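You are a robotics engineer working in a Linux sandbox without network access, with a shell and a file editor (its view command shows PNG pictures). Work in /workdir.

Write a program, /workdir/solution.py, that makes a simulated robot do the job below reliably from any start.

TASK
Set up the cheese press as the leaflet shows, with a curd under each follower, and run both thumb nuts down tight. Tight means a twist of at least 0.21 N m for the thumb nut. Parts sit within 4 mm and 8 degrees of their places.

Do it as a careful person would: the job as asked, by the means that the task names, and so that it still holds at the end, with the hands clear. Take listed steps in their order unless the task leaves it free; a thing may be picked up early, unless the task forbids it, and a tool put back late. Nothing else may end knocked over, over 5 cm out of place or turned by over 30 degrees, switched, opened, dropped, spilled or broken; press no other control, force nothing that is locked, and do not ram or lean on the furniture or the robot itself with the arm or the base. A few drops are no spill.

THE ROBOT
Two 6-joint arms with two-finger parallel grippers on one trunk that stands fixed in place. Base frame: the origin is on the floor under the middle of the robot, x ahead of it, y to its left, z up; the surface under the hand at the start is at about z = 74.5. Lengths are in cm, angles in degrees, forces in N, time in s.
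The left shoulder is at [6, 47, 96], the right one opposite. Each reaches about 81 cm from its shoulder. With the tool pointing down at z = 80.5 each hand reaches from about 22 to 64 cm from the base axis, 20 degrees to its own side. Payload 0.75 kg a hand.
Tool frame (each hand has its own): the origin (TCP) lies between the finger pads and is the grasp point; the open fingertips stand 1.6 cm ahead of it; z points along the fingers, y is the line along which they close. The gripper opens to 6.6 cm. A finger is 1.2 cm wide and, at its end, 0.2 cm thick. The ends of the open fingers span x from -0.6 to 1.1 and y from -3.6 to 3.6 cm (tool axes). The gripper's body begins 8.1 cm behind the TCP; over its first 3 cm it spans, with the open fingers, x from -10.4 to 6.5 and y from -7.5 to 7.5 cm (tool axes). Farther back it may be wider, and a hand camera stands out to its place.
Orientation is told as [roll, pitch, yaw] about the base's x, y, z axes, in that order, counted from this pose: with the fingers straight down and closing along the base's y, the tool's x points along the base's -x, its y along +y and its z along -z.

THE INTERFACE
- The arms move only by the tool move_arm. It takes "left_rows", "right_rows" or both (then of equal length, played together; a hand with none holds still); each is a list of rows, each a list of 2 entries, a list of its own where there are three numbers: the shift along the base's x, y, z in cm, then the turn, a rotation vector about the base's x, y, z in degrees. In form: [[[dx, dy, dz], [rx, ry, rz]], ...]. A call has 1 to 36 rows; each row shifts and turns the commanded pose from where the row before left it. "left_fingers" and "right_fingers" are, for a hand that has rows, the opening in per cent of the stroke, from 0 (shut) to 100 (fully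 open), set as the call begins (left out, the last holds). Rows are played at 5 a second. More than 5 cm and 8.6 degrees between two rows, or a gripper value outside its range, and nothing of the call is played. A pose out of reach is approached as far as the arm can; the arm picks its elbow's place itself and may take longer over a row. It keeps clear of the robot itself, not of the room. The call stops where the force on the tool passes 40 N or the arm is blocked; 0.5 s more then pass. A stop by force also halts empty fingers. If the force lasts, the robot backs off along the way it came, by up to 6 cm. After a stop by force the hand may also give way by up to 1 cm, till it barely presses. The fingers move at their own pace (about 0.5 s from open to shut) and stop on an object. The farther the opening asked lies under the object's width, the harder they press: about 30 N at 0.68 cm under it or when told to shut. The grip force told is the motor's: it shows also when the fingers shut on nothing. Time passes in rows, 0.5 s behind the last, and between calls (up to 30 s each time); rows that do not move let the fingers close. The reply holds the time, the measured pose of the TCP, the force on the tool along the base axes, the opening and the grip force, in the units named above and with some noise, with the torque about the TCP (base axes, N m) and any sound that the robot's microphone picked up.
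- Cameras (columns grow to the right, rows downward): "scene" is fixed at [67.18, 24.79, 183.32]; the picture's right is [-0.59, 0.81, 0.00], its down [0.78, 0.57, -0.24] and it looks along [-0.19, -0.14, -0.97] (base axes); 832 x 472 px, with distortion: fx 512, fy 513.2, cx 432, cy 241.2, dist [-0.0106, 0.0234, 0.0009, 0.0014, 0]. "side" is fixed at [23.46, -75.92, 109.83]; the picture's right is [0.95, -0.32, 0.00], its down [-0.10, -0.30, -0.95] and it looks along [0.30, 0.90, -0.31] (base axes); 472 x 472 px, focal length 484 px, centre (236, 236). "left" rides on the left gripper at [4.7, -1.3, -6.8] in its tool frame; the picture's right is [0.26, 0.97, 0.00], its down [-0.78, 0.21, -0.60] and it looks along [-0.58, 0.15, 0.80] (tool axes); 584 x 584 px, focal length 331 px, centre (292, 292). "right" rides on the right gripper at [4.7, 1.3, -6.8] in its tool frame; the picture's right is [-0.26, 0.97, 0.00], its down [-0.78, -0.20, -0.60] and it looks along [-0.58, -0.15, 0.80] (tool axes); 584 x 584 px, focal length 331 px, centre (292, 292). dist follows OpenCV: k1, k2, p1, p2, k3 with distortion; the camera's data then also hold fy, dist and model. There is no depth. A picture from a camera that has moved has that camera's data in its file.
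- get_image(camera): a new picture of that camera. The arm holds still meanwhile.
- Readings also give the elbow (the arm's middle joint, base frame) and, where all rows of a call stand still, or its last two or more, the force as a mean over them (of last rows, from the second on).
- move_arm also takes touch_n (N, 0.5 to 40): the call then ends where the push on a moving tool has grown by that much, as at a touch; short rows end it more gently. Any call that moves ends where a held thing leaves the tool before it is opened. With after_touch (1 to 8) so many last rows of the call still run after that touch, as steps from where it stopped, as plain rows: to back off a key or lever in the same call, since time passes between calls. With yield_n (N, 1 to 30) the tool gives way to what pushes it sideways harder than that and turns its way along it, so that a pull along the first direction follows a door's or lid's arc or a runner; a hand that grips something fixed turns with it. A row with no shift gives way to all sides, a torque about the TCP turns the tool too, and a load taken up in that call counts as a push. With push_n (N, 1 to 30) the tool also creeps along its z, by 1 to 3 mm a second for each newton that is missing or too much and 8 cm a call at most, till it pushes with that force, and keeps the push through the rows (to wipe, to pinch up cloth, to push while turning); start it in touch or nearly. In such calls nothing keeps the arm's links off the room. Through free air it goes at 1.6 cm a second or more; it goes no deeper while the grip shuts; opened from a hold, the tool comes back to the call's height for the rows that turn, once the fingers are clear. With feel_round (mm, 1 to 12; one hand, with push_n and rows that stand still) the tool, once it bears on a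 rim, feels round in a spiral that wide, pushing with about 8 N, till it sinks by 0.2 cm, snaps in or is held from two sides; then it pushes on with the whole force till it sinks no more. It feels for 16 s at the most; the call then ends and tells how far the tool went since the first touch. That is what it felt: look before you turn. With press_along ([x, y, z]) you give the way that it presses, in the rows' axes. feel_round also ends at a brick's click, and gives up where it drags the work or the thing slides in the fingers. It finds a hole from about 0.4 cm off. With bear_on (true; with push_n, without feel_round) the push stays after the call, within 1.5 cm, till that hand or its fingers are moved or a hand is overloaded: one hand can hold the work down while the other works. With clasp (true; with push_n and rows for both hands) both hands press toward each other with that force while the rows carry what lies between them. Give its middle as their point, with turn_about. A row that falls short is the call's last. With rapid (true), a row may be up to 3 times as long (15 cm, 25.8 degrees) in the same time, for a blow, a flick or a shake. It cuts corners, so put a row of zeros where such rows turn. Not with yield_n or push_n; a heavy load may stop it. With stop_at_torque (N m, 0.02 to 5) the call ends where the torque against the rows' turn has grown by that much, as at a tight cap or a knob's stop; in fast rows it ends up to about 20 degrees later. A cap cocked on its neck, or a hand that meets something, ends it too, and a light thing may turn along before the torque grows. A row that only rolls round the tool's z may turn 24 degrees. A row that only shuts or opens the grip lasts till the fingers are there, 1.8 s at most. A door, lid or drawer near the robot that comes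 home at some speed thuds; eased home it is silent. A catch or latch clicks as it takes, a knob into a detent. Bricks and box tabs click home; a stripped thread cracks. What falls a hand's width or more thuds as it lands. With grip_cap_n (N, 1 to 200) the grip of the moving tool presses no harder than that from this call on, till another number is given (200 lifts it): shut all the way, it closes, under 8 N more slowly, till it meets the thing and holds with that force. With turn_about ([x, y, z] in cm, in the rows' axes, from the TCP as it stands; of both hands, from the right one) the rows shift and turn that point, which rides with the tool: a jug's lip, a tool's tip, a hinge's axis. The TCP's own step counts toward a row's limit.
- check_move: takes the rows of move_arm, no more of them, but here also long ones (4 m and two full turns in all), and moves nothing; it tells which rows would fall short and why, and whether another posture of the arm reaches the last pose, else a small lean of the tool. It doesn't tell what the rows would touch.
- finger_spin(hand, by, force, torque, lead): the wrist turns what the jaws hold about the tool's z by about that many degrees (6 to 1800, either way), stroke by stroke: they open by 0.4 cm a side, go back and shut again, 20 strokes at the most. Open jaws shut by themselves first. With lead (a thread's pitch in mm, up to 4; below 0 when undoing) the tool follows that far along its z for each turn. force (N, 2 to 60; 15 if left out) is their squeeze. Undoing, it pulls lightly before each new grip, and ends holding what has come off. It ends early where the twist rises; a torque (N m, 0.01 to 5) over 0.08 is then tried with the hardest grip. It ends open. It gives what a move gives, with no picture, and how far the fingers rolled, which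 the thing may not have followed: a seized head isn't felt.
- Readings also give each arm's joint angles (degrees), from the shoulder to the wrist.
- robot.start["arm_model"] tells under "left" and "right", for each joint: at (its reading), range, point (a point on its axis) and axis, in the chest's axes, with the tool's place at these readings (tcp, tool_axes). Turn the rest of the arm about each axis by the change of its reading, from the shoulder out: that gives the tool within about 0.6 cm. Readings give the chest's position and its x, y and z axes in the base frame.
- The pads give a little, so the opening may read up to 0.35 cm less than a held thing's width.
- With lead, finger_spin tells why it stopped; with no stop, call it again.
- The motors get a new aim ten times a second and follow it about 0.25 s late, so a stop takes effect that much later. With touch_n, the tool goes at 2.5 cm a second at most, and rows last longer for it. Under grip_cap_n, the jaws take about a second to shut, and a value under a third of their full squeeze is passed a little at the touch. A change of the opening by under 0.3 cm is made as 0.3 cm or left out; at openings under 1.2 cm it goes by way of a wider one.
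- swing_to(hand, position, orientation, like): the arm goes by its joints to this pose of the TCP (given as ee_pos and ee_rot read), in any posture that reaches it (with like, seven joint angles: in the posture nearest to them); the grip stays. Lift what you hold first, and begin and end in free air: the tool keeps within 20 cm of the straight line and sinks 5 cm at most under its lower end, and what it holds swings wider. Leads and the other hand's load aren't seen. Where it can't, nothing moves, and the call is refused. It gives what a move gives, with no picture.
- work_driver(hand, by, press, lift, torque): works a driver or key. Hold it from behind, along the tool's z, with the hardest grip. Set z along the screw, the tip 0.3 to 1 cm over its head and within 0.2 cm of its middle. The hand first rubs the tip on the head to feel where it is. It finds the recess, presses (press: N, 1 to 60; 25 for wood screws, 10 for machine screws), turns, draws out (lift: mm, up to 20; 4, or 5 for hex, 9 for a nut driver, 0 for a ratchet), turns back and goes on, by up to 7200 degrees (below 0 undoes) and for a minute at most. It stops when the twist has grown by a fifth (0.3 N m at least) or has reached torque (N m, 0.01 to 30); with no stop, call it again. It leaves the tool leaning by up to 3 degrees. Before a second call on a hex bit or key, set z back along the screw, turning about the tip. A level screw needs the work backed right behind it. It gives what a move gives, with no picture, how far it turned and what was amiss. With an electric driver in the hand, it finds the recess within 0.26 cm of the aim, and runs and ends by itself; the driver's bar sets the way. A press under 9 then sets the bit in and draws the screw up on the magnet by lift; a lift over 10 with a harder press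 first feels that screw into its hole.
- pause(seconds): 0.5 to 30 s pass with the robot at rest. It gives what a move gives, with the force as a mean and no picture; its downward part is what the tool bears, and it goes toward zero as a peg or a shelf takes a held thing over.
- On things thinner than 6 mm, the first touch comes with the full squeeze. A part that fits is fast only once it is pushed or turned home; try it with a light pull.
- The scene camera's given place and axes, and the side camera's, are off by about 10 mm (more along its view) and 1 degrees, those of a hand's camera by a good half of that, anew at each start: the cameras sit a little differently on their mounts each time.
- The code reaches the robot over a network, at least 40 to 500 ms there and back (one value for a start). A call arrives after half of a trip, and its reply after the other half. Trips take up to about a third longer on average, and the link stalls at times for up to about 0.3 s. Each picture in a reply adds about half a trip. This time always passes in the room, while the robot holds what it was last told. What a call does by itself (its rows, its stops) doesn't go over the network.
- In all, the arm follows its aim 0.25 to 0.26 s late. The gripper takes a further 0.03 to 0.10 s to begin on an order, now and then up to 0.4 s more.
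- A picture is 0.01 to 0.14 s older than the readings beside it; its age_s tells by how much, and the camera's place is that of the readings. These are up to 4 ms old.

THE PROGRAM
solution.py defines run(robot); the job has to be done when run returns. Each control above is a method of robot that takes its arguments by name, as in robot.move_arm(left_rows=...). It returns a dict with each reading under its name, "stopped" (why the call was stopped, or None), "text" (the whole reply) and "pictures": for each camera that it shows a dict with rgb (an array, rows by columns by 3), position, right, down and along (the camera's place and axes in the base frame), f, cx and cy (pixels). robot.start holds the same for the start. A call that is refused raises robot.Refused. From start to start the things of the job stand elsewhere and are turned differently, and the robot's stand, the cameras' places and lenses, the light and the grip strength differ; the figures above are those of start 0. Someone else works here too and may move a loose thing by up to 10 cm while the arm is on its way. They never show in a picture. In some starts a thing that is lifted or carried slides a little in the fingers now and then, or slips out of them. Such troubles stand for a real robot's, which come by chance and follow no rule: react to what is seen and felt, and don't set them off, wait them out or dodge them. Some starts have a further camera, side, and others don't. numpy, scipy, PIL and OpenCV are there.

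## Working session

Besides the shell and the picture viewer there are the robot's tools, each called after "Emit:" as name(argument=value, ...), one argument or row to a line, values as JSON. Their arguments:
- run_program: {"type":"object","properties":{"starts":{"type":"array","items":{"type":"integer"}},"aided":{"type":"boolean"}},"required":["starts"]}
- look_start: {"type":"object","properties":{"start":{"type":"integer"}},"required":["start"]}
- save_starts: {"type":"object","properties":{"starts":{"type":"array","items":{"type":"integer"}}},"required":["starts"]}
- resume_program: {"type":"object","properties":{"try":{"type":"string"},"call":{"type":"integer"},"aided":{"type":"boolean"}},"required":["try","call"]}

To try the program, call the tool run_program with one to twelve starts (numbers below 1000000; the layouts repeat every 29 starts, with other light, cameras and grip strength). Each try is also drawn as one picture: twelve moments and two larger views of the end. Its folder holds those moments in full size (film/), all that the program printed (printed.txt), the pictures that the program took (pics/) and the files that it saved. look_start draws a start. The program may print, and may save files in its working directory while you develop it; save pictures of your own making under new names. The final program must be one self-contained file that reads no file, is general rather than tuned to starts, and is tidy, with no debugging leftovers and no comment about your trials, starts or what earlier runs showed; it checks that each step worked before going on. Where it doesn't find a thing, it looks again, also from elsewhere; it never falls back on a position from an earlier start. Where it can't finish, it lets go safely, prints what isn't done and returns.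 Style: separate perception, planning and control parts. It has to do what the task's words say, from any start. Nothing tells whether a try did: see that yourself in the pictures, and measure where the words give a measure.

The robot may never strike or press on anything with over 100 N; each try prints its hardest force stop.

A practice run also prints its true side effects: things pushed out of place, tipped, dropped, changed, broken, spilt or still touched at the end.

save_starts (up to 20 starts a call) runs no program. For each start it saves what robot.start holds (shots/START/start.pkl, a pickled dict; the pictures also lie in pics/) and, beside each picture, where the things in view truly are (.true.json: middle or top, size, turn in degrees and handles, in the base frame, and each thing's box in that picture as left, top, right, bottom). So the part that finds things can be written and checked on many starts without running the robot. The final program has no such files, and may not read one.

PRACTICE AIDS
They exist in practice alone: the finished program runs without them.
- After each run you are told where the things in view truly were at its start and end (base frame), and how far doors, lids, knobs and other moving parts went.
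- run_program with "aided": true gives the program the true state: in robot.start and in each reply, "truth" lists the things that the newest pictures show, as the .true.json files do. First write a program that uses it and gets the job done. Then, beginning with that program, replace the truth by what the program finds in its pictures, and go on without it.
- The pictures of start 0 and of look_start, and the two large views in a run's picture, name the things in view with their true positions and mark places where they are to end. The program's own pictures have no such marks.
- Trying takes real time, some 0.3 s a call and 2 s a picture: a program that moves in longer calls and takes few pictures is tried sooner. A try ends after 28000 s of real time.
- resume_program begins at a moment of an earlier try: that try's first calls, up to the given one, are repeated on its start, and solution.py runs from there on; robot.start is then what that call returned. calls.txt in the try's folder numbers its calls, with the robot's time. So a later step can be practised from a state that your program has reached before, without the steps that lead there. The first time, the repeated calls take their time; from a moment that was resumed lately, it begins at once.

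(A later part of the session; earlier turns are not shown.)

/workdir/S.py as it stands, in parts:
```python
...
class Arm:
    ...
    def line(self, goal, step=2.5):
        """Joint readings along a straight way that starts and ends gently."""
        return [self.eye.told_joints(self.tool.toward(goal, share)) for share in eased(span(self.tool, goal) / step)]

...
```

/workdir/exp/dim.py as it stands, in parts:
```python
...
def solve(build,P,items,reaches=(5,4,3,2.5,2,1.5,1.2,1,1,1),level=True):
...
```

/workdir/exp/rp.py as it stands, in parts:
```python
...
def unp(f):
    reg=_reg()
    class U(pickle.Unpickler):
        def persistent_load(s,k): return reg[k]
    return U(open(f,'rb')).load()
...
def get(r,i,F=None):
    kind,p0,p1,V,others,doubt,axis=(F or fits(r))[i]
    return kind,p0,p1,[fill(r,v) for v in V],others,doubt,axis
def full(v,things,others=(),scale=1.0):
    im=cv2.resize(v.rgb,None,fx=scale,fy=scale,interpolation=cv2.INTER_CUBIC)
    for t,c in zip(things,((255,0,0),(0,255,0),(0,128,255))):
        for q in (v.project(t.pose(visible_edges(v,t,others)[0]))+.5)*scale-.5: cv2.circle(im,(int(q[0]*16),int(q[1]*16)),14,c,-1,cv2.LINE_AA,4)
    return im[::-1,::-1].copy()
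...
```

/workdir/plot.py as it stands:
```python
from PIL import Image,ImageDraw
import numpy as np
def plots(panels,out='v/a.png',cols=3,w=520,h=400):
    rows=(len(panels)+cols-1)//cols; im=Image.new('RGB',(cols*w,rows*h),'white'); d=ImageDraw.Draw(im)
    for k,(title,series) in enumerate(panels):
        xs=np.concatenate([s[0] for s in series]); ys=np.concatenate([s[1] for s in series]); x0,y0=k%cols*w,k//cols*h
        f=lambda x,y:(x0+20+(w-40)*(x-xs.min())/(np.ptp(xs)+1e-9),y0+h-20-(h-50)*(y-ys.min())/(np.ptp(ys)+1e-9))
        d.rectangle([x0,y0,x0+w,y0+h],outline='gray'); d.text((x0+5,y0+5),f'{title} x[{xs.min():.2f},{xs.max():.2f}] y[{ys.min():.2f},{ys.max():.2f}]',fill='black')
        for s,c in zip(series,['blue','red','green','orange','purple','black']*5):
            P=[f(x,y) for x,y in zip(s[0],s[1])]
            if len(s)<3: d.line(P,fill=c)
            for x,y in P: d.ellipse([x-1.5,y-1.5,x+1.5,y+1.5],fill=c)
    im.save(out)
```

```bash
cd /workdir; cat src/60_skills.py
```

```text
class Worker:
    """Carries out plans with the rig, checks them by eye and keeps the scene up to date."""

    def __init__(self, rig, scene, seats):
        self.rig, self.scene, self.seats = rig, scene, seats

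    def arm_of(self, eye):
        return self.rig.arms[self.rig.eyes.index(eye)]

    def surroundings(self, arm, *but):
        """All that may be in an arm's way or in its camera's: the things and the other hand."""
        hands = [Thing(GRIPPER, other.tool) for other in self.rig.arms if other is not arm]
        return Scene(self.scene.table, self.scene.without(*but).things + hands)

    def travel(self, arm, goal, **options):
        load = arm.hold.local(arm.load.shape.skin[::len(arm.load.shape.skin) // 150 + 1]) if arm.load else ()
        route = plan_route(self.surroundings(arm, arm.load), arm.eye, arm.told, arm.eye.told_joints(goal), arm.opening, load)
        self.rig.play({arm: arm.through(route, 2.6 if arm.load else 3.6)}, **options)

    def park(self, arm):
        rest = rest_pose(arm.kinematics)
        if norm(arm.tool.p - rest.p) > 4:
            self.travel(arm, rest)

    def measure(self, arm, thing, views, doubt=0.6, need=SEEN):
        """Measures a thing anew."""
        before = thing.pose
        if not refit(thing, Guess.resting(thing, doubt), views, self.surroundings(arm, thing).things, need):
            raise Setback(f"the {thing.kind.name} is not where it was")
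        if thing.kind is BASE:
            self.carry_along(before)

    def carry_along(self, before):
        """What is seated in the press goes with the base, which stood at before."""
        for seat in self.seats[1:]:
            if seat.part:
                seat.part.pose = self.seats[0].part.pose @ before.inverse() @ seat.part.pose

    def measure_load(self, arm, view):
        """Sees how the load lies in the fingers."""
        seen = Thing(SQUEEZED_CURD if arm.load.kind is CURD else arm.load.kind, arm.load.pose)
        if not refit(seen, Guess.held(seen, arm.tool), [view], self.surroundings(arm, arm.load).things, GLIMPSED):
            raise Setback(f"the {seen.kind.name} is not in the fingers")
        arm.load.pose, arm.hold = seen.pose, seen.pose.inverse() @ arm.tool

    def measure_seat(self, arm, seat, views, doubt=0.6):
        if seat.host:
            for host in dict.fromkeys([self.seats[0].part, seat.host.part]):
                self.measure(arm, host, views, doubt, GLIMPSED)

    def reach(self, take):
        """Brings the open fingers round a thing, looking at it twice on the way."""
        arm, grip, planned = self.arm_of(take.eye), GRIPS[take.thing.kind], take.tool
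        self.rig.fingers([arm], Hand.OPEN)
        self.travel(arm, take.tool.backed(LOOK_BACK))
        views = [self.rig.look(arm)]
        self.measure(arm, take.thing, views)
        if span(planned, take.tool) > 2 or norm(planned.p - take.tool.p) > 0.8:
            raise Setback(f"the {take.thing.kind.name} has been moved")
        self.rig.move(arm, take.tool.backed(3.0))
        views.append(self.rig.look(arm))
        self.measure(arm, take.thing, views, 0.3)
        self.rig.fingers([arm], grip.opening)
        tips = np.array([(Hand.PAD_X, end * grip.width / 2, Hand.TIP) for end in ENDS])
        self.rig.move(arm, take.tool.backed(1.6), 1.0)
        self.rig.settle(arm, take.tool.backed(1.6), tips, 0.15)
        self.rig.move(arm, take.tool.shifted(-0.05 * Z), 0.6, free=False)
        for _ in range(3):
            if norm(arm.tool(tips) - take.tool(tips)).max() > 0.25:
                self.rig.play({arm: [arm.told + arm.nudge(take.tool, tips)]}, free=False)
        if norm(arm.tool(tips) - take.tool(tips)).max() > 0.55:
            raise Setback(f"the fingers do not get round the {take.thing.kind.name}")

    def clench(self, arms, kind):
        grip = GRIPS[kind]
        self.rig.fingers(arms, 0, grip.force)
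        for _ in range(3):
            if not grip.give and all(arm.opening < grip.width + 0.1 for arm in arms):
                break
            self.rig.call("pause", seconds=0.5)
        if not all(self.grips(arm, kind) for arm in arms):
            raise Setback(f"the fingers have missed the {kind.name}")

    @staticmethod
    def grips(arm, kind):
        """Whether the fingers stand as they do on a part of this kind."""
        grip = GRIPS[kind]
        return max(grip.width - grip.give - 0.6, 0.1) < arm.opening < grip.width - grip.give + 0.5

    def pick(self, take):
        """Takes a thing up and returns the take as it has turned out."""
        arm, thing = self.arm_of(take.eye), take.thing
        self.reach(take)
        self.clench([arm], thing.kind)
        thing.pose = thing.pose @ take.turn
        off_centre = arm.tool.local(thing.pose(GRIPS[thing.kind].point * (0, 1, 1) + X * take.hold.p[0]))[1]
        arm.load, arm.hold = thing, thing.pose.inverse() @ arm.tool.shifted(off_centre * arm.tool.R[:, 1])
        self.lift(arm, 2.2)
        self.measure_load(arm, self.rig.look(arm))
        return Take(0, arm.eye, thing, Pose(), arm.hold, take.risk)

    def lift(self, arm, height):
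        goal = arm.tool.shifted(height * Z)
        for _ in range(3):
            if goal.p[2] - arm.tool.p[2] > 0.6:
                self.rig.move(arm, goal, 0.8)

    def put(self, carry):
        """Brings the load into its seat, lets it go and sees where it has come to rest."""
        arm, seat, thing = self.arm_of(carry.take.eye), carry.seat, carry.take.thing

        def tool(height):
            return (seat.pose @ carry.turn).shifted(Z * height) @ arm.hold

        self.travel(arm, tool(seat.entry + HOVER))
        if seat.host:
            views = [self.rig.look(arm)]
            self.measure_load(arm, views[0])
            self.measure_seat(arm, seat, views)
            self.thread(arm, seat, tool, views)
        if seat.host and thing.kind is NUT:
            self.rig.roll(arm, min(Arm.ROLL_END - arm.told[5], 270), 0)
        else:
            self.lower(arm, tool, seat.release(arm.hold))
        thing.pose = Pose((seat.pose @ carry.turn).p, thing.pose.R if thing.kind is NUT else (seat.pose @ carry.turn).R)
        self.let_go([arm], thing.kind)
        self.rig.move(arm, arm.tool.backed(LOOK_BACK), 1.3)
        self.rig.fingers([arm], Hand.OPEN)
        views = [self.rig.look(arm)]
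        self.measure_seat(arm, seat, views, 0.4)
        self.measure(arm, thing, views)

    def lower(self, arm, tool, height):
        """Lowers the load to a height above its seat; tool gives the tool's pose for such a height."""
        for _ in range(2):
            if arm.tool.p[2] - tool(height).p[2] > 0.35:
                self.rig.move(arm, tool(height - 0.1), 0.7, free=False)

    def thread(self, arm, seat, tool, views):
        """Gets the load started in the mouth of its seat; tool gives the tool's pose for a height above the seat."""
        for attempt in range(5):
            self.rig.move(arm, tool(seat.entry + 0.9), 1.0)
            view = self.rig.look(arm)
            self.measure_load(arm, view)
            self.measure_seat(arm, seat, [views[0], view], 0.3)
            ends = ENDS if seat.kind.period == OBLONG else (0,)
            mouth = arm.hold.local([X * end * 0.82 * seat.kind.shape.radius for end in ends])
            above = arm.eye.tool(arm.eye.told_joints(tool(seat.entry)) - 0.45 * Arm.SHOULDER)
            self.rig.move(arm, above, 1.0)
            self.rig.settle(arm, above, mouth, 0.05)
            depth = min(seat.entry - seat.drop, 0.8)
            fall = arm.tool.p[2] - tool(seat.entry - max(depth, 0.8)).p[2]
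            rate = arm.tool.p[2] - arm.eye.tool(arm.told + Arm.SHOULDER).p[2]
            self.rig.play({arm: [arm.told + share * fall / rate * Arm.SHOULDER for share in (0.25, 0.5, 0.75, 1)]}, free=False)
            if arm.tool.p[2] < tool(seat.entry - 0.45 * depth).p[2]:
                return
        raise Setback(f"the {seat.kind.name} does not go into its place")

    def let_go(self, arms, kind):
        for arm in arms:
            arm.load = None
        self.rig.fingers(arms, GRIPS[kind].width + RELEASE)

    def tighten(self, seat):
        """Runs a nut down onto its spring, stroke by stroke, and returns the twist that it then bears."""
        nut = seat.part
        nut.pose = level_pose(nut.pose.p, nut.pose.yaw)
        take = plan_turning(self.rig.eyes, nut)
        arm = self.clear_way_for(take.eye)
        self.reach(take)
        resists = nut.pose.p[2] < seat.pose.p[2] - NUT_TRAVEL + 0.12
        for _ in range(18):
            twist = self.twist_home(arm, nut) if resists else 0
            if twist > TIGHT:
                break
            resists = self.stroke(arm, nut)
            self.follow_nut(arm, seat, take.hold)
        self.rig.move(arm, arm.tool.backed(LOOK_BACK), 1.3)
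        self.rig.fingers([arm], Hand.OPEN)
        views = [self.rig.look(arm)]
        self.measure_seat(arm, seat, views, 0.4)
        self.measure(arm, nut, views)
        if twist <= TIGHT or nut.pose.p[2] > seat.pose.p[2] - NUT_TRAVEL + 0.4:
            raise Setback("the thumb nut does not run down")
        return twist

    def stroke(self, arm, nut):
        """Turns a nut as far as the wrist goes, with a grip that can slip, and tells whether it has resisted."""
        opening = GRIPS[NUT].opening
        self.rig.roll(arm, -45 * ((Arm.ROLL_END + arm.told[5]) // 45), opening)
        start = arm.told[5]
        self.rig.roll(arm, 45 * ((Arm.ROLL_END - start) // 45), 0, 15, stop_at_torque=0.1)
        stopped = self.rig.reply["stopped"]
        if not stopped and not self.grips(arm, NUT):
            raise Setback("the fingers have missed the thumb nut")
        self.rig.fingers([arm], opening)
        nut.pose = screwed(nut.pose, arm.told[5] - start)
        if stopped:
            self.rig.anchor(arm)
        return bool(stopped)

    def follow_nut(self, arm, seat, hold):
        """Keeps the open fingers round a nut, which sinks and may drag the press a little."""
        nut, before = seat.part, seat.part.pose
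        guess = Guess(nut.pose, (0.4, 0.4, 0.15), (1, 1, 12), NUT.shape.middle)
        if not refit(nut, guess, [self.rig.look(arm)], self.surroundings(arm, nut).things, GLIMPSED):
            raise Setback("the thumb nut is not between the fingers")
        for thing in [seat.part for seat in self.seats if seat.part not in (None, nut)]:
            thing.pose = thing.pose.shifted((nut.pose.p - before.p) * (1, 1, 0))
        goal = Pose(nut.pose.p + hold.p, swing(arm.tool.axis, -Z) @ arm.tool.R)
        for _ in range(2):
            if norm(goal.p - arm.tool.p) > 0.2:
                self.rig.play({arm: [arm.told + arm.nudge(goal, np.zeros((1, 3)))]}, free=False)

    def twist_home(self, arm, nut):
        """Turns a nut on in small steps with the hardest grip. Returns the greatest twist beyond the wrist's friction."""
        opening = GRIPS[NUT].opening
        self.rig.roll(arm, -45 * (arm.told[5] > Arm.ROLL_END - 70) - 3, opening)
        friction, twist, greatest, start = max(self.rig.roll(arm, 3, opening), 0.04), 0, 0, arm.told[5]
        while greatest < 1.5 * TIGHT and arm.kinematics.joints(arm.command)[5] < start + 40:
            twist = self.rig.roll(arm, np.clip(8 * (1.7 * TIGHT - twist), 0.7, 2), 0) - friction
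            greatest = max(greatest, twist)
        self.rig.fingers([arm], opening)
        nut.pose = screwed(nut.pose, arm.told[5] - start)
        return greatest if greatest > 1.25 * TIGHT else 0

    def clear_way_for(self, eye):
        """Parks the other arm and returns the one with this eye."""
        for arm in self.rig.arms:
            if arm.eye is not eye:
                self.park(arm)
        return self.arm_of(eye)

    def free_hands(self):
        """Gets the hands out of the work, and sets down what they still hold."""
        for arm in self.rig.arms:
            if arm.load and self.grips(arm, arm.load.kind):
                self.lift(arm, 2.2)
                self.put(plan_set_down(self.scene, Take(0, arm.eye, arm.load, Pose(), arm.hold, 0)))
            elif arm.load or self.surroundings(arm).clearance(arm.tool(Hand.points(arm.opening)[0])).min() < 2.5:
                self.scene.things = self.scene.without(arm.load).things
                arm.load = None
                self.rig.fingers([arm], min(arm.opening + RELEASE, Hand.OPEN))
                self.rig.move(arm, arm.tool.backed(4), 1.0, free=False)
        for arm in self.rig.arms:
            self.park(arm)
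        self.rig.fingers(self.rig.arms, Hand.OPEN)

    def move_base(self):
        """Lifts the base by its collars with both hands to where both can work on it."""
        base, arms = self.seats[0].part, self.rig.arms
        goal, lift, holds = plan_base_move(self.scene, self.rig.eyes, base)
        for arm, hold in zip(arms, holds):
            self.reach(Take(0, arm.eye, base, Pose(), hold, 0))
        self.clench(arms, BASE)
        start = level_pose(base.pose.p, base.pose.yaw)
        holds = [start.inverse() @ arm.tool for arm in arms]

        def follow(poses, free=True):
            self.rig.play({arm: [arm.eye.told_joints(pose @ hold) for pose in poses] for arm, hold in zip(arms, holds)}, free)

        try:
            for rows in (6, 2):
                follow([start.shifted(Z * lift * (1 - (rows - 2) / 4 * (1 - share))) for share in eased(rows)])
            follow(base_way(start, goal, lift, int(span(start, goal) / 1.4) + 8)[1:])
        finally:
            now = (arms[0].tool @ holds[0].inverse()).toward(arms[1].tool @ holds[1].inverse(), 0.5)
            base.pose = level_pose([*now.p[:2], start.p[2]], now.yaw)
            follow([base.pose.shifted(Z * (lift - (lift + 0.5) * share)) for share in eased(2 * lift)
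                    if lift - (lift + 0.5) * share < now.p[2] - start.p[2]] or [base.pose], free=False)
            self.let_go(arms, BASE)
        self.rig.play({arm: arm.line(arm.tool.backed(LOOK_BACK), 1.3) for arm in arms})
        self.rig.fingers(arms, Hand.OPEN)
        for arm in arms:
            self.measure(arm, base, [self.rig.look(arm)], 1.0)
```

```bash
cd /workdir; cat src/70_job.py src/90_dev.py
```

```text
# ======================================================================================
# THE JOB
# ======================================================================================

class Job:
    """Works through the leaflet, and takes stock anew after each setback."""

    SETBACKS, STEPS = 12, 45

    def __init__(self, robot):
        self.rig, self.worker, self.refusal = Rig(robot), None, robot.Refused
        self.laps, self.steps, self.tries, self.turned = 0, 0, 0, []

    def survey(self):
        """Pictures of the whole table."""
        arms, views = self.rig.arms, []
        for poses in zip(*[survey_poses(arm.kinematics, self.laps) for arm in arms]):
            self.rig.play({arm: arm.through([arm.told, arm.eye.told_joints(pose)], 3.6) for arm, pose in zip(arms, poses)})
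            views += [self.rig.look(arm) for arm in arms]
        self.laps += 1
        return views

    def get_bearings(self):
        """Calibrates the arms and finds the table and all that is on it."""
        self.rig.anchor(*self.rig.arms)
        views = []
        for _ in range(3):
            views += self.survey()
            if calibrate(views) > 60:
                relief, things = Relief(views), []
                for kind in KINDS:
                    things += search(kind, kind.count, views, relief, things)
                scene = Scene(relief.table(), things)
                if not scene.lacks():
                    things += fittings(scene.of(BOARD), scene.of(BAR)[0])
                    self.worker = Worker(self.rig, scene, leaflet_seats(scene.of(BASE)[0]))
                    return
        raise Setback("the parts are not all to be seen")

    def take_stock(self):
        """Checks what is known against new pictures, and looks for what is no longer where it was."""
        worker, scene, views = self.worker, self.worker.scene, []
        worker.free_hands()
        for _ in range(3):
            views += self.survey()
            relief = Relief(views)
            worker.carry_along(find_base_again(worker.seats[0].part, views, relief, scene.things))
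            review(scene, worker.seats, views, relief)
            if not scene.lacks():
                return
        raise Setback(f"a {scene.lacks()[0].name} is not to be seen")

    def fill(self, seat):
        """Carries a part into a seat or nearer to it. With each try it ventures farther from the plan that seems best."""
        worker, scene, eyes = self.worker, self.worker.scene, self.rig.eyes
        loose = scene.without(*[other.part for other in worker.seats]).of(seat.kind)
        choices, dice = [find_takes(scene, eyes, thing) for thing in loose], np.random.default_rng(self.steps)
        for take in itertools.chain(*choices):
            take.cost += max(self.tries - 1, 0) * dice.random()
        carry = plan_carry(scene, eyes, choices, seat)
        worker.clear_way_for(carry.take.eye)
        take = worker.pick(carry.take)
        carry = plan_direct(scene, [take], carry.seat)
        if carry.take is None:
            carry = plan_carry(scene, eyes, [[take]], seat)
        worker.put(carry)
        if seat.holds(take.thing):
            seat.part, self.tries = take.thing, 0

    def next_step(self):
        """Does what is due. The first nut is tried once more when the second is tight."""
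        seats = self.worker.seats
        empty = [seat for seat in seats if not seat.part]
        self.steps, self.tries = self.steps + 1, self.tries + 1
        if not seats[1].part and base_awkwardness(self.rig.eyes, [seats[0].part.pose])[0] > 25:
            self.worker.move_base()
        elif empty:
            self.fill(empty[0])
        else:
            self.turned.append(self.worker.tighten(seats[-2 + len(self.turned) % 2]))

    def left_to_do(self):
        if not self.worker:
            return ["the parts are not found, so nothing is set up"]
        missing = [f"a {seat.kind.name} is not in its place" for seat in self.worker.seats if not seat.part]
        return missing + ["the thumb nuts are not both known to be tight"] * (len(self.turned) < 3)

    def do(self):
        for setbacks in range(self.SETBACKS):
            try:
                if not self.worker:
                    self.get_bearings()
                elif setbacks:
                    self.take_stock()
                while self.left_to_do() and self.steps < self.STEPS:
                    self.next_step()
                break
            except (Setback, self.refusal) as setback:
                print(f"Setback: {setback}")
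        self.stand_clear()
        if self.left_to_do():
            print("Not done: " + "; ".join(self.left_to_do()))
        else:
            print("The press is set up; the nuts bore {:.2f} and {:.2f} N m.".format(*self.turned[1:]))

    def stand_clear(self):
        for _ in range(3 if self.worker else 0):
            try:
                return self.worker.free_hands()
            except (Setback, self.refusal) as setback:
                print(f"Setback: {setback}")


def run(robot):
    Job(robot).do()


# ---------------- practice harness (not part of the final program) ----------------
import pickle as _pickle, time as _time, traceback as _tb, os as _os, glob as _glob, copy as _copy
np.set_printoptions(precision=2, suppress=True, linewidth=200)
_LOGF = open("dev.txt", "w")
def dbg(*a): print(*a, file=_LOGF, flush=True)
class _Spy:
    def __init__(s, robot): s._r = robot; s.start = robot.start; s.Refused = robot.Refused; s.log = []; s.truth = robot.start.get("truth"); s.time = robot.start.get("time", 0); s.pics = 0; s.offset = 0
    def _strip(s, o):
        d = dict(o); d["pictures"] = {c: {k: v for k, v in p.items() if k != "rgb"} for c, p in o.get("pictures", {}).items()}
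        return d
    def __getattr__(s, name):
        f = getattr(s._r, name)
        def call(**k):
            try: o = f(**k)
            except s.Refused as e: dbg("REFUSED", name, e); raise
            s.log.append((name, k, s._strip(o)))
            if o.get("truth"): s.truth = o["truth"]
            s.time = o.get("time", s.time)
            extra = {a: b for a, b in o.items() if not a.startswith(("left_", "right_", "chest", "left joints", "right joints")) and a not in ("text", "time", "pictures", "truth", "stopped", "taken", "stops so far") and not a.startswith("stopped")}
            if o.get("stopped") or extra: dbg("  !call", len(s.log), name, "t", s.time, "stopped:", (o.get("stopped") or "")[:90], extra or "")
            return o
        return call
def _registry():
    reg = {k: v for k, v in globals().items() if isinstance(v, (Kind, type)) and not k.startswith("_")}
    reg.update({k + ".shape": v.shape for k, v in reg.items() if isinstance(v, Kind)}); reg["SPY"] = SPY; reg["REFUSED"] = SPY.Refused
    return reg
def _dump(obj, name):
    ids = {id(v): k for k, v in _registry().items() if getattr(v, "__module__", "") != "builtins" and (not isinstance(v, type) or v.__module__ == Pose.__module__) or k == "REFUSED"}
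    class P(_pickle.Pickler):
        def persistent_id(s, o): return ids.get(id(o))
    with open(name, "wb") as f: P(f).dump(obj)
def _load(name):
    reg = _registry()
    class U(_pickle.Unpickler):
        def persistent_load(s, k): return reg[k]
    return U(open(name, "rb")).load()
def _wrap(owner, name, after=None, before=None):
    f = owner[name] if isinstance(owner, dict) else getattr(owner, name)
    def g(*a, **k):
        memo = before(*a, **k) if before else None
        r = f(*a, **k)
        if after: after(r, memo, *a, **k)
        return r
    owner.__setitem__(name, g) if isinstance(owner, dict) else setattr(owner, name, g)
def _tag(): return "[%d %.0fs]" % (len(SPY.log), SPY.time)
_FITS = []
def _light(v): w = _copy.copy(v); w.rgb = None; return w
def _refit_after(r, memo, thing, doubt, views, others, need):
    d = thing.middle - memo(thing.shape.middle)
    dbg("    fit#%d %-9s n%d sup %.2f moved %s turned %s tilt %.1f at %s%s" % (len(_FITS), thing.kind.name, len(views), thing.support, d, rotation_vector(thing.pose.R @ memo.R.T).round(1), thing.pose.tilt, thing.middle, "" if r else " FAILED"))
    _FITS.append((thing.kind, memo, thing.pose, [_light(v) for v in views], [_copy.copy(o) for o in others], doubt, None))
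def _look_after(view, memo, rig, arm): SPY.pics += 1; view.index = len(SPY.log)
def _settle_after(r, memo, rig, arm, goal, points, tolerance):
    dbg("    settle %s: %d calls, miss %.2f -> %.2f off %s rot %s" % (arm.hand, len(SPY.log) - memo[0], memo[1], norm(arm.miss(arm.told, goal, points)[:-3]), (arm.tool(points) - goal(points)).mean(0), rotation_vector(arm.tool.R @ goal.R.T).round(1)))
_PLAYS = []
def _play_after(r, memo, rig, paths, free=True, **o):
    for arm, path in paths.items():
        _PLAYS.append((arm.hand, free, bool(arm.load), memo[arm.hand][0], path, memo[arm.hand][1], arm.told, len(SPY.log)))
        t = arm.eye.tool(path[-1])
        if not free or norm(arm.tool.p - t.p) > 0.45: dbg("    play %s %s rows %d free %s at %s off %s F %s" % (_tag(), arm.hand, len(path), free, arm.tool.p, arm.tool.p - t.p, rig.reply.get(arm.hand + "_contact_force")))
def _step_before(job, *a):
    job.calls = SPY.offset + len(SPY.log)
    _dump(job, "ck_%d.pkl" % job.calls); dbg("checkpoint", job.calls, "time", SPY.time, "cpu %.0f" % _time.process_time())
def _bearings_after(r, memo, job):
    for t in job.worker.scene.things: dbg("  %-14s %s yaw %.0f tilt %.0f sup %.2f" % (t.kind.name, t.middle, t.pose.yaw, t.pose.tilt, getattr(t, "support", 0)))
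    dbg("  table", job.worker.scene.table.min_bound, job.worker.scene.table.max_bound)
    for e in job.rig.eyes: dbg("  errors", e.errors)
def _hold(t): return "%s lean %.0f roll %.0f p %s" % (t.thing.kind.name, 180 - t.hold.tilt, np.degrees(np.arcsin(t.hold.R[2, 1])), t.hold.p)
_G = globals()
_wrap(_G, "refit", _refit_after, lambda thing, *a, **k: thing.pose)
_wrap(_G, "calibrate", lambda r, m, views: (dbg("calibrate", r), _dump([_light(v) for v in views], "survey_%d.pkl" % len(SPY.log))))
_wrap(Rig, "look", _look_after)
_wrap(Rig, "play", _play_after, lambda rig, paths, *a, **k: {arm.hand: (arm.told, arm.commands(p)[1]) for arm, p in paths.items()})
_wrap(Rig, "settle", _settle_after, lambda rig, arm, goal, points, tolerance: (len(SPY.log), norm(arm.miss(arm.told, goal, points)[:-3])))
_wrap(Worker, "reach", before=lambda w, t: dbg(_tag(), "REACH", w.arm_of(t.eye).hand, _hold(t), "cost %.1f tool tilt %.0f" % (t.cost, 180 - t.tool.tilt)))
_wrap(Worker, "clench", lambda r, m, w, arms, kind: dbg("    width", [(a.opening, w.rig.reply[a.hand + "_finger_force"]) for a in arms]))
_wrap(Worker, "put", lambda r, m, w, c: dbg("    PUT off", c.seat.pose.local(c.take.thing.pose.p), "tilt %.1f" % c.take.thing.pose.tilt), lambda w, c: dbg(_tag(), "PUT", _hold(c.take), "to", c.seat.pose.p, "" if c.seat.host else "RELAY", "cost %.1f" % c.cost))
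_wrap(Job, "next_step", before=_step_before)
_wrap(Job, "get_bearings", _bearings_after); _wrap(Job, "take_stock", _bearings_after, _step_before)
_wrap(Rig, "roll", lambda r, m, rig, arm, by, opening, *a, **k: dbg("    roll %.1f open %.1f -> j6 %.1f twist %.2f w %.2f F %s" % (by, opening, arm.told[5], r, arm.opening, rig.reply[arm.hand + "_contact_force"])))
_wrap(Worker, "tighten", lambda r, m, w, s: dbg("    TIGHT %.2f off" % r, s.pose.local(s.part.pose.p)), lambda w, s: dbg(_tag(), "TIGHTEN"))
_wrap(_G, "identify", lambda r, m, kind, pose, *a: dbg("    identify", kind.name, pose.p, "->", r and "%s %.2f" % (r.middle, r.support)))
def _setback_init(s, text): Exception.__init__(s, text); dbg(_tag(), "SETBACK", text); _save()
Setback.__init__ = _setback_init
def _save(): _pickle.dump((SPY._strip(SPY.start), SPY.log), open("log.pkl", "wb")); _dump(_FITS, "fits.pkl"); _dump(_PLAYS, "plays.pkl")
def _resumed(robot):
    for line in open("/workdir/resume.txt").read().split():
        for ck in _glob.glob("/workdir/runs/%s/ck_*.pkl" % line):
            job = _load(ck)
            if -0.06 < robot.start["time"] - job.rig.reply["time"] < 2.5 and all(norm(np.subtract(job.rig.reply[h + "_ee_pos"], robot.start[h + "_ee_pos"])) < 0.4 for h in HANDS):
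                dbg("resumed", ck); SPY.offset = job.calls
                for k, v in dict(steps=0, tries=0, turned=[], laps=1).items(): vars(job).setdefault(k, v)
                job.refusal = robot.Refused; return job
    raise RuntimeError("no checkpoint for time %s" % robot.start.get("time"))
_main = _G.get("experiment", lambda job: job.do())
def run(robot):
    global SPY
    SPY = _Spy(robot); t0 = _time.time()
    try: _main(_resumed(robot) if robot.start.get("time", 1) > 0 else Job(SPY))
    except Exception: dbg("\n".join(l for l in _tb.format_exc().splitlines() if "File" in l and " in g" not in l or not l.startswith(" "))); print(_tb.format_exc().splitlines()[-1])
    finally:
        dbg("real s", round(_time.time() - t0), "cpu", round(_time.process_time()), "sim", SPY.time, "pics", SPY.pics)
        _save()
Job.SETBACKS = 5
```

```bash
cd /workdir; cat exp/d4.py; ls runs | tail -12; ls runs/027_start3 | head -30; cat exp/sum.sh
```

```text
from rp import *
from plot import plots
R=[]
for r in sys.argv[1:]:
  for d in glob.glob('runs/%s*'%r):
    for hand,free,loaded,before,path,aim,after,call in unp(d+'/plays.pkl'):
        if not free: continue
        q=after; way=path[-1]-([before]+path)[max(0,len(path)-4)]
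        up=np.sin(np.radians(q[1]+11.2)); fo=np.sin(np.radians(q[1]+q[2])); ha=np.sin(np.radians(q[1]+q[2]+q[4]))
        R.append([hand=='left',loaded,up,fo,ha,*way,*(aim-after),*(after-before),len(path)])
R=np.array(R,float); np.save('v/R.npy',R); print(len(R))
im=np.full((700,1500,3),255,np.uint8)
for j in range(6):
    x={1:R[:,2]+.5*R[:,3],2:R[:,3]+.3*R[:,4],4:R[:,4]}.get(j,R[:,2]+.5*R[:,3]); ox,oy=(j%3)*500,(j//3)*350
    for v in (-2,-1,0,1,2): cv2.line(im,(ox+10,int(oy+175-v*65)),(ox+490,int(oy+175-v*65)),(200,200,200) if v else (0,0,0))
    cv2.putText(im,'j%d x %.2f..%.2f'%(j,x.min(),x.max()),(ox+20,oy+20),0,.5,(0,0,0))
    for xi,row in zip(x,R):
        if abs(row[17+j])<.3 or abs(row[5+j])<.05: continue
        c=(255,0,0) if row[5+j]>0 else (0,0,255); p=(int(ox+20+460*(xi-x.min())/np.ptp(x)),int(oy+175-65*row[11+j]))
        cv2.circle(im,p,5 if row[1] else 3,c,-1 if row[0] else 1)
cv2.imwrite('v/a.png',im[...,::-1])
021_start0
022_start0
023_start0
024_start0
025_start0
026_start0
027_start1
027_start2
027_start3
027_start4
027_start5
027_start6
calls.txt
ck_127.pkl
ck_160.pkl
ck_189.pkl
ck_222.pkl
ck_251.pkl
ck_274.pkl
ck_301.pkl
ck_312.pkl
ck_355.pkl
ck_41.pkl
ck_412.pkl
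ck_456.pkl
ck_480.pkl
ck_508.pkl
ck_526.pkl
ck_577.pkl
ck_628.pkl
ck_652.pkl
ck_68.pkl
ck_712.pkl
ck_772.pkl
ck_88.pkl
dev.txt
film
film.png
fits.pkl
log.pkl
pics
plays.pkl
#!/bin/bash
# exp/sum.sh RUN : the key lines of each dev.txt
for d in /workdir/runs/$1*; do echo "== $d"; grep -E "SETBACK|REACH|PUT |TIGHT|FAILED|real s|Error|calibrate" $d/dev.txt | sed -E 's/ p \[[^]]*\]//; s/ +/ /g' | cut -c1-${2:-110}; done
```

```bash
cd /workdir; export OMP_NUM_THREADS=1; cat > exp/d5.py <<'E'
from rp import *
for d in sorted(glob.glob('runs/%s*'%sys.argv[1])):
  P=unp(d+'/plays.pkl')
  for H in ('left','right'):
    R=[]
    for hand,free,loaded,before,path,aim,after,call in P:
        if not free or hand!=H: continue
        q=after; way=path[-1]-([before]+path)[max(0,len(path)-4)]
        up=np.sin(np.radians(q[1]+11.2)); fo=np.sin(np.radians(q[1]+q[2])); ha=np.sin(np.radians(q[1]+q[2]+q[4]))
        R.append([loaded,up,fo,ha,*way,*(aim-after),*(after-before),len(path)])
    R=np.array(R,float)
    out=[]
    for j in range(6):
        x={1:R[:,1]+.5*R[:,2],2:R[:,2]+.3*R[:,3],4:R[:,3]}.get(j,0*R[:,1])
        s=''
        for sg in (1,-1):
            m=(R[:,4+j]*sg>.05)&(R[:,16+j]*sg>.3)
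            if m.sum()<4: s+=' ---'; continue
            y=R[m,10+j]
            if j in (1,2,4):
                A=np.c_[np.ones(m.sum()),x[m]]; c=np.linalg.lstsq(A,y,rcond=None)[0]
                s+=' %5.2f%+5.2fg(%.2f)'%(c[0],c[1],np.std(y-A@c))
            else: s+=' %5.2f(%.2f)'%(y.mean(),y.std())
        out.append(s)
    print(d[-6:],H[0],' |'.join(out))
E
python exp/d5.py 027
```

```text
start1 l   0.07(0.11) -0.14(0.10) |  0.39-0.45g(0.19) -0.81-1.69g(0.21) | -0.03-0.10g(0.30) -1.10+0.30g(0.30) |  0.21(0.15) -0.14(0.16) |  0.10-0.43g(0.22) -0.10-0.51g(0.23) |  0.15(0.17) -0.05(0.15)
start1 r   0.07(0.08) -0.08(0.12) |  0.26-0.35g(0.25) -0.73-1.68g(0.24) | -0.69+0.56g(0.31) -1.44+0.66g(0.31) |  0.10(0.18) -0.16(0.13) |  0.14+0.34g(0.23) -0.14-0.48g(0.20) |  0.15(0.16) -0.10(0.17)
start2 l   0.02(0.11) -0.30(0.12) |  0.18-0.55g(0.18) -0.86-1.73g(0.28) |  0.63-0.43g(0.17) -0.60+0.11g(0.33) |  0.16(0.24) -0.17(0.15) |  0.15-0.66g(0.26) -0.24-0.17g(0.21) |  0.05(0.17) -0.30(0.24)
start2 r   0.23(0.12) -0.05(0.13) |  0.06-0.20g(0.19) -0.75-1.69g(0.24) |  0.76-0.71g(0.27) -0.74-0.12g(0.30) |  0.14(0.17) -0.19(0.14) |  0.09-0.09g(0.24) -0.25-0.05g(0.26) |  0.16(0.16) -0.10(0.20)
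start3 l   0.28(0.13) -0.08(0.11) |  0.06-0.45g(0.20) -0.65-1.91g(0.21) |  0.77-0.71g(0.28)  0.34-0.82g(0.30) |  0.22(0.14) -0.07(0.20) |  0.17-0.07g(0.30) -0.18+0.08g(0.28) |  0.28(0.21) -0.00(0.18)
start3 r   0.29(0.14)  0.01(0.16) |  0.77-0.93g(0.24) -0.83-1.73g(0.26) |  1.68-1.85g(0.38) -0.08-0.64g(0.43) |  0.09(0.19) -0.17(0.16) |  0.28-0.10g(0.29) -0.10+0.14g(0.27) |  0.34(0.23)  0.07(0.30)
start4 l   0.10(0.10) -0.16(0.10) |  0.39-0.72g(0.16) -0.66-1.85g(0.22) |  0.96-0.86g(0.22) -0.25-0.25g(0.28) |  0.15(0.18) -0.20(0.17) |  0.02-0.48g(0.21) -0.24-0.17g(0.25) |  0.21(0.19) -0.23(0.17)
start4 r   0.13(0.11) -0.19(0.11) |  0.08-0.45g(0.24) -0.50-2.01g(0.36) |  1.33-1.16g(0.30)  1.12-1.48g(0.35) |  0.22(0.21) -0.06(0.23) | -0.08-0.11g(0.25) -0.33+0.18g(0.25) |  0.09(0.27) -0.12(0.22)
start5 l   0.23(0.14) -0.18(0.18) |  0.10-0.59g(0.30) -0.68-1.87g(0.24) | -0.33+0.47g(0.31)  0.17-0.22g(0.52) |  0.37(0.21) -0.15(0.21) | -0.16-0.74g(0.38) -0.28-0.25g(0.37) |  0.32(0.22) -0.09(0.22)
start5 r   0.35(0.24) -0.03(0.18) |  0.10-0.45g(0.30) -0.98-1.82g(0.26) |  1.61-1.60g(0.32)  1.34-2.00g(0.47) |  0.11(0.17) -0.17(0.16) |  0.34-0.22g(0.32) -0.04+0.23g(0.29) |  0.02(0.18) -0.10(0.23)
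start6 l   0.21(0.20) -0.14(0.17) | -0.09-0.42g(0.35) -1.19-1.57g(0.32) | -0.65+0.77g(0.35) -1.79+1.68g(0.53) |  0.16(0.14) -0.15(0.20) |  0.00-0.69g(0.33) -0.17+0.37g(0.30) |  0.37(0.26) -0.04(0.24)
start6 r   0.14(0.17) -0.21(0.13) |  0.63-0.84g(0.30) -0.72-1.61g(0.39) |  1.63-1.78g(0.50)  0.13-0.65g(0.59) |  0.22(0.15) -0.07(0.13) |  0.06-0.67g(0.40) -0.27+0.49g(0.39) |  0.09(0.22) -0.20(0.25)
```

```bash
cd /workdir; export OMP_NUM_THREADS=1; cat > exp/d6.py <<'E'
from rp import *
R=[];k=0
for d in sorted(glob.glob('runs/%s*'%sys.argv[1])):
  P=unp(d+'/plays.pkl')
  for H in ('left','right'):
    for hand,free,loaded,before,path,aim,after,call in P:
        if not free or hand!=H: continue
        q=after; way=path[-1]-([before]+path)[max(0,len(path)-4)]
        last=path[-1]-([before]+path)[-2]
        up=np.sin(np.radians(q[1]+11.2)); fo=np.sin(np.radians(q[1]+q[2])); ha=np.sin(np.radians(q[1]+q[2]+q[4]))
        R.append([k,loaded,up,fo,ha,*way,*(aim-after),*(after-before),len(path),*last])
    k+=1
R=np.array(R,float); np.save('v/R.npy',R)
for j in range(6):
  for sg in (1,-1):
    for name,sel in (('all',R[:,23]>0),('nudge',R[:,23]==1),('short',(R[:,23]>1)&(R[:,23]<8)),('long',R[:,23]>=8)):
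        m=(R[:,5+j]*sg>.05)&(R[:,17+j]*sg>.1)&sel
        if m.sum()<25: continue
        y=R[m,11+j]
        O=np.eye(k)[R[m,0].astype(int)]
        F=np.c_[R[m,2],R[m,3]-1,R[m,4],R[m,1],np.minimum(np.abs(R[m,24+j]),1.5)]
        A=np.c_[F,np.ones(m.sum()),O]; reg=np.r_[np.ones(6)*.02,np.ones(k)*1]
        c=np.linalg.solve(A.T@A+np.diag(reg),A.T@y)
        print('j%d %+d %-5s n%4d  up %5.2f fo %5.2f ha %5.2f load %5.2f speed %5.2f const %5.2f armsd %.2f  res %.2f (raw %.2f)'%(j,sg,name,m.sum(),*c[:6],c[6:].std(),np.std(y-A@c),y.std()))
print(np.percentile(R[:,2:5],[5,50,95],axis=0))
E
python exp/d6.py 027
```

```text
j0 +1 all   n 738  up -0.07 fo -0.03 ha  0.01 load -0.01 speed  0.07 const  0.17 armsd 0.09  res 0.15 (raw 0.18)
j0 +1 short n 158  up  0.07 fo -0.13 ha -0.07 load  0.02 speed  0.11 const  0.06 armsd 0.06  res 0.12 (raw 0.15)
j0 +1 long  n 580  up -0.09 fo  0.00 ha  0.02 load -0.00 speed  0.07 const  0.18 armsd 0.10  res 0.15 (raw 0.18)
j0 -1 all   n 692  up -0.06 fo  0.08 ha -0.00 load -0.03 speed -0.07 const -0.05 armsd 0.08  res 0.14 (raw 0.17)
j0 -1 short n 162  up -0.03 fo  0.11 ha -0.06 load -0.03 speed -0.04 const -0.09 armsd 0.07  res 0.12 (raw 0.14)
j0 -1 long  n 530  up -0.06 fo  0.00 ha  0.02 load -0.02 speed -0.07 const -0.06 armsd 0.08  res 0.14 (raw 0.17)
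j1 +1 all   n 859  up -0.54 fo -0.57 ha  0.05 load -0.05 speed  0.10 const -0.10 armsd 0.15  res 0.26 (raw 0.31)
j1 +1 nudge n  30  up -0.99 fo -0.60 ha -0.51 load -0.19 speed  0.55 const  0.27 armsd 0.17  res 0.14 (raw 0.34)
j1 +1 short n 307  up -0.76 fo -0.25 ha  0.08 load -0.05 speed  0.14 const  0.09 armsd 0.17  res 0.21 (raw 0.29)
j1 +1 long  n 522  up -0.53 fo -0.26 ha  0.11 load -0.08 speed  0.12 const -0.14 armsd 0.14  res 0.26 (raw 0.32)
j1 -1 all   n 854  up -1.82 fo -0.62 ha -0.47 load -0.02 speed -0.07 const -1.54 armsd 0.12  res 0.29 (raw 0.64)
j1 -1 nudge n  31  up -1.31 fo -1.39 ha -0.30 load -0.10 speed -0.92 const -1.67 armsd 0.12  res 0.25 (raw 0.46)
j1 -1 short n 212  up -2.16 fo -0.05 ha -0.74 load  0.27 speed -0.09 const -1.50 armsd 0.13  res 0.29 (raw 0.71)
j1 -1 long  n 611  up -1.65 fo -0.25 ha -0.39 load -0.05 speed -0.04 const -1.60 armsd 0.13  res 0.27 (raw 0.55)
j2 +1 all   n 864  up  0.08 fo -0.50 ha -0.28 load  0.03 speed  0.03 const -0.03 armsd 0.13  res 0.34 (raw 0.37)
j2 +1 short n 321  up  0.29 fo -0.07 ha -0.78 load -0.01 speed  0.03 const -0.09 armsd 0.18  res 0.35 (raw 0.41)
j2 +1 long  n 530  up -0.07 fo -0.38 ha -0.01 load -0.04 speed  0.06 const -0.02 armsd 0.10  res 0.31 (raw 0.33)
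j2 -1 all   n 823  up  0.26 fo  0.06 ha -0.17 load -0.07 speed -0.06 const -0.62 armsd 0.26  res 0.43 (raw 0.51)
j2 -1 short n 195  up  0.08 fo -0.07 ha -0.35 load -0.08 speed -0.08 const -0.48 armsd 0.24  res 0.41 (raw 0.47)
j2 -1 long  n 617  up  0.34 fo  0.13 ha -0.13 load  0.02 speed -0.08 const -0.66 armsd 0.27  res 0.43 (raw 0.52)
j3 +1 all   n 752  up  0.01 fo -0.13 ha -0.12 load -0.01 speed  0.15 const  0.13 armsd 0.06  res 0.16 (raw 0.19)
j3 +1 nudge n  57  up  0.03 fo -1.05 ha -0.16 load  0.09 speed  0.22 const -0.07 armsd 0.08  res 0.12 (raw 0.17)
j3 +1 short n 192  up  0.03 fo -0.00 ha -0.23 load -0.01 speed  0.15 const  0.13 armsd 0.05  res 0.14 (raw 0.17)
j3 +1 long  n 503  up -0.00 fo -0.16 ha -0.09 load -0.03 speed  0.14 const  0.13 armsd 0.07  res 0.16 (raw 0.20)
j3 -1 all   n 765  up -0.04 fo -0.22 ha  0.05 load  0.04 speed -0.12 const -0.10 armsd 0.05  res 0.17 (raw 0.18)
j3 -1 nudge n  63  up  0.06 fo -0.67 ha  0.14 load -0.05 speed -0.02 const -0.16 armsd 0.07  res 0.13 (raw 0.16)
j3 -1 short n 207  up -0.07 fo -0.24 ha  0.29 load  0.05 speed -0.10 const -0.10 armsd 0.06  res 0.18 (raw 0.21)
j3 -1 long  n 495  up -0.05 fo -0.04 ha -0.07 load  0.08 speed -0.13 const -0.08 armsd 0.04  res 0.16 (raw 0.17)
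j4 +1 all   n 803  up -0.27 fo -0.34 ha -0.12 load  0.13 speed  0.06 const  0.17 armsd 0.14  res 0.30 (raw 0.36)
j4 +1 nudge n  58  up -0.61 fo -0.28 ha -0.76 load  0.22 speed  0.45 const  0.16 armsd 0.21  res 0.26 (raw 0.38)
j4 +1 short n 175  up -0.31 fo  0.44 ha  0.12 load  0.25 speed  0.02 const  0.20 armsd 0.13  res 0.28 (raw 0.32)
j4 +1 long  n 570  up -0.30 fo -1.22 ha -0.15 load  0.09 speed  0.07 const  0.17 armsd 0.14  res 0.30 (raw 0.36)
j4 -1 all   n 972  up -0.20 fo  0.18 ha -0.04 load -0.07 speed -0.08 const -0.01 armsd 0.10  res 0.29 (raw 0.31)
j4 -1 nudge n  56  up -0.64 fo -0.12 ha  0.50 load -0.43 speed -0.47 const  0.68 armsd 0.21  res 0.24 (raw 0.35)
j4 -1 short n 355  up -0.32 fo  0.12 ha -0.03 load -0.04 speed -0.05 const  0.03 armsd 0.11  res 0.30 (raw 0.32)
j4 -1 long  n 561  up -0.10 fo -0.13 ha -0.08 load -0.22 speed -0.08 const -0.06 armsd 0.09  res 0.27 (raw 0.30)
j5 +1 all   n 776  up  0.01 fo -0.04 ha -0.15 load  0.02 speed  0.07 const  0.13 armsd 0.12  res 0.20 (raw 0.24)
j5 +1 nudge n  29  up  0.05 fo  0.99 ha  0.37 load -0.13 speed -0.04 const  0.31 armsd 0.10  res 0.11 (raw 0.20)
j5 +1 short n 211  up  0.07 fo  0.02 ha -0.37 load  0.04 speed  0.09 const  0.10 armsd 0.10  res 0.20 (raw 0.23)
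j5 +1 long  n 536  up  0.01 fo -0.06 ha -0.10 load -0.01 speed  0.08 const  0.10 armsd 0.12  res 0.20 (raw 0.25)
j5 -1 all   n 804  up -0.10 fo -0.02 ha  0.06 load -0.03 speed -0.07 const  0.01 armsd 0.09  res 0.22 (raw 0.24)
j5 -1 nudge n  27  up  0.22 fo -0.56 ha  0.19 load  0.15 speed -0.08 const -0.39 armsd 0.10  res 0.11 (raw 0.20)
j5 -1 short n 196  up -0.09 fo  0.10 ha  0.06 load -0.09 speed -0.10 const  0.03 armsd 0.10  res 0.19 (raw 0.23)
j5 -1 long  n 581  up -0.11 fo -0.23 ha  0.04 load  0.01 speed -0.07 const  0.02 armsd 0.09  res 0.22 (raw 0.24)
[[-0.06  0.82 -0.14]
 [ 0.63  0.98  0.04]
 [ 0.9   1.    0.44]]
```

```bash
cd /workdir; export OMP_NUM_THREADS=1; cat > exp/d7.py <<'E'
from rp import *
P=unp('runs/%s/plays.pkl'%sys.argv[1])
im=np.full((900,1500,3),255,np.uint8)
for row,H in enumerate(('left','right')):
  for col,j in enumerate((1,2,4)):
    ox,oy=col*500,row*450
    pts=[]
    for hand,free,loaded,before,path,aim,after,call in P:
        if not free or hand!=H: continue
        q=after; way=path[-1]-([before]+path)[max(0,len(path)-4)]
        if abs(way[j])<.05 or (after-before)[j]*np.sign(way[j])<.1: continue
        g=np.sin(np.radians(q[1]+11.2))
        lag=(aim-after)[j]
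        if j==1: lag+= (0.55*g if way[j]>0 else 1.8*g+0.5)
        pts.append((q[j],lag,way[j]>0,len(path)))
    pts=np.array(pts)
    for v in (-1,0,1): cv2.line(im,(ox+10,int(oy+200-v*130)),(ox+490,int(oy+200-v*130)),(200,200,200) if v else (0,0,0))
    cv2.putText(im,'%s j%d %.0f..%.0f'%(H,j,pts[:,0].min(),pts[:,0].max()),(ox+20,oy+20),0,.5,(0,0,0))
    for x,y,u,n in pts: cv2.circle(im,(int(ox+20+460*(x-pts[:,0].min())/np.ptp(pts[:,0])),int(oy+200-130*y)),3,(255,0,0) if u else (0,0,255),-1 if n>7 else 1)
cv2.imwrite('v/a.png',im[...,::-1])
E
python exp/d7.py 027_start3
```

```text
(no output)
```

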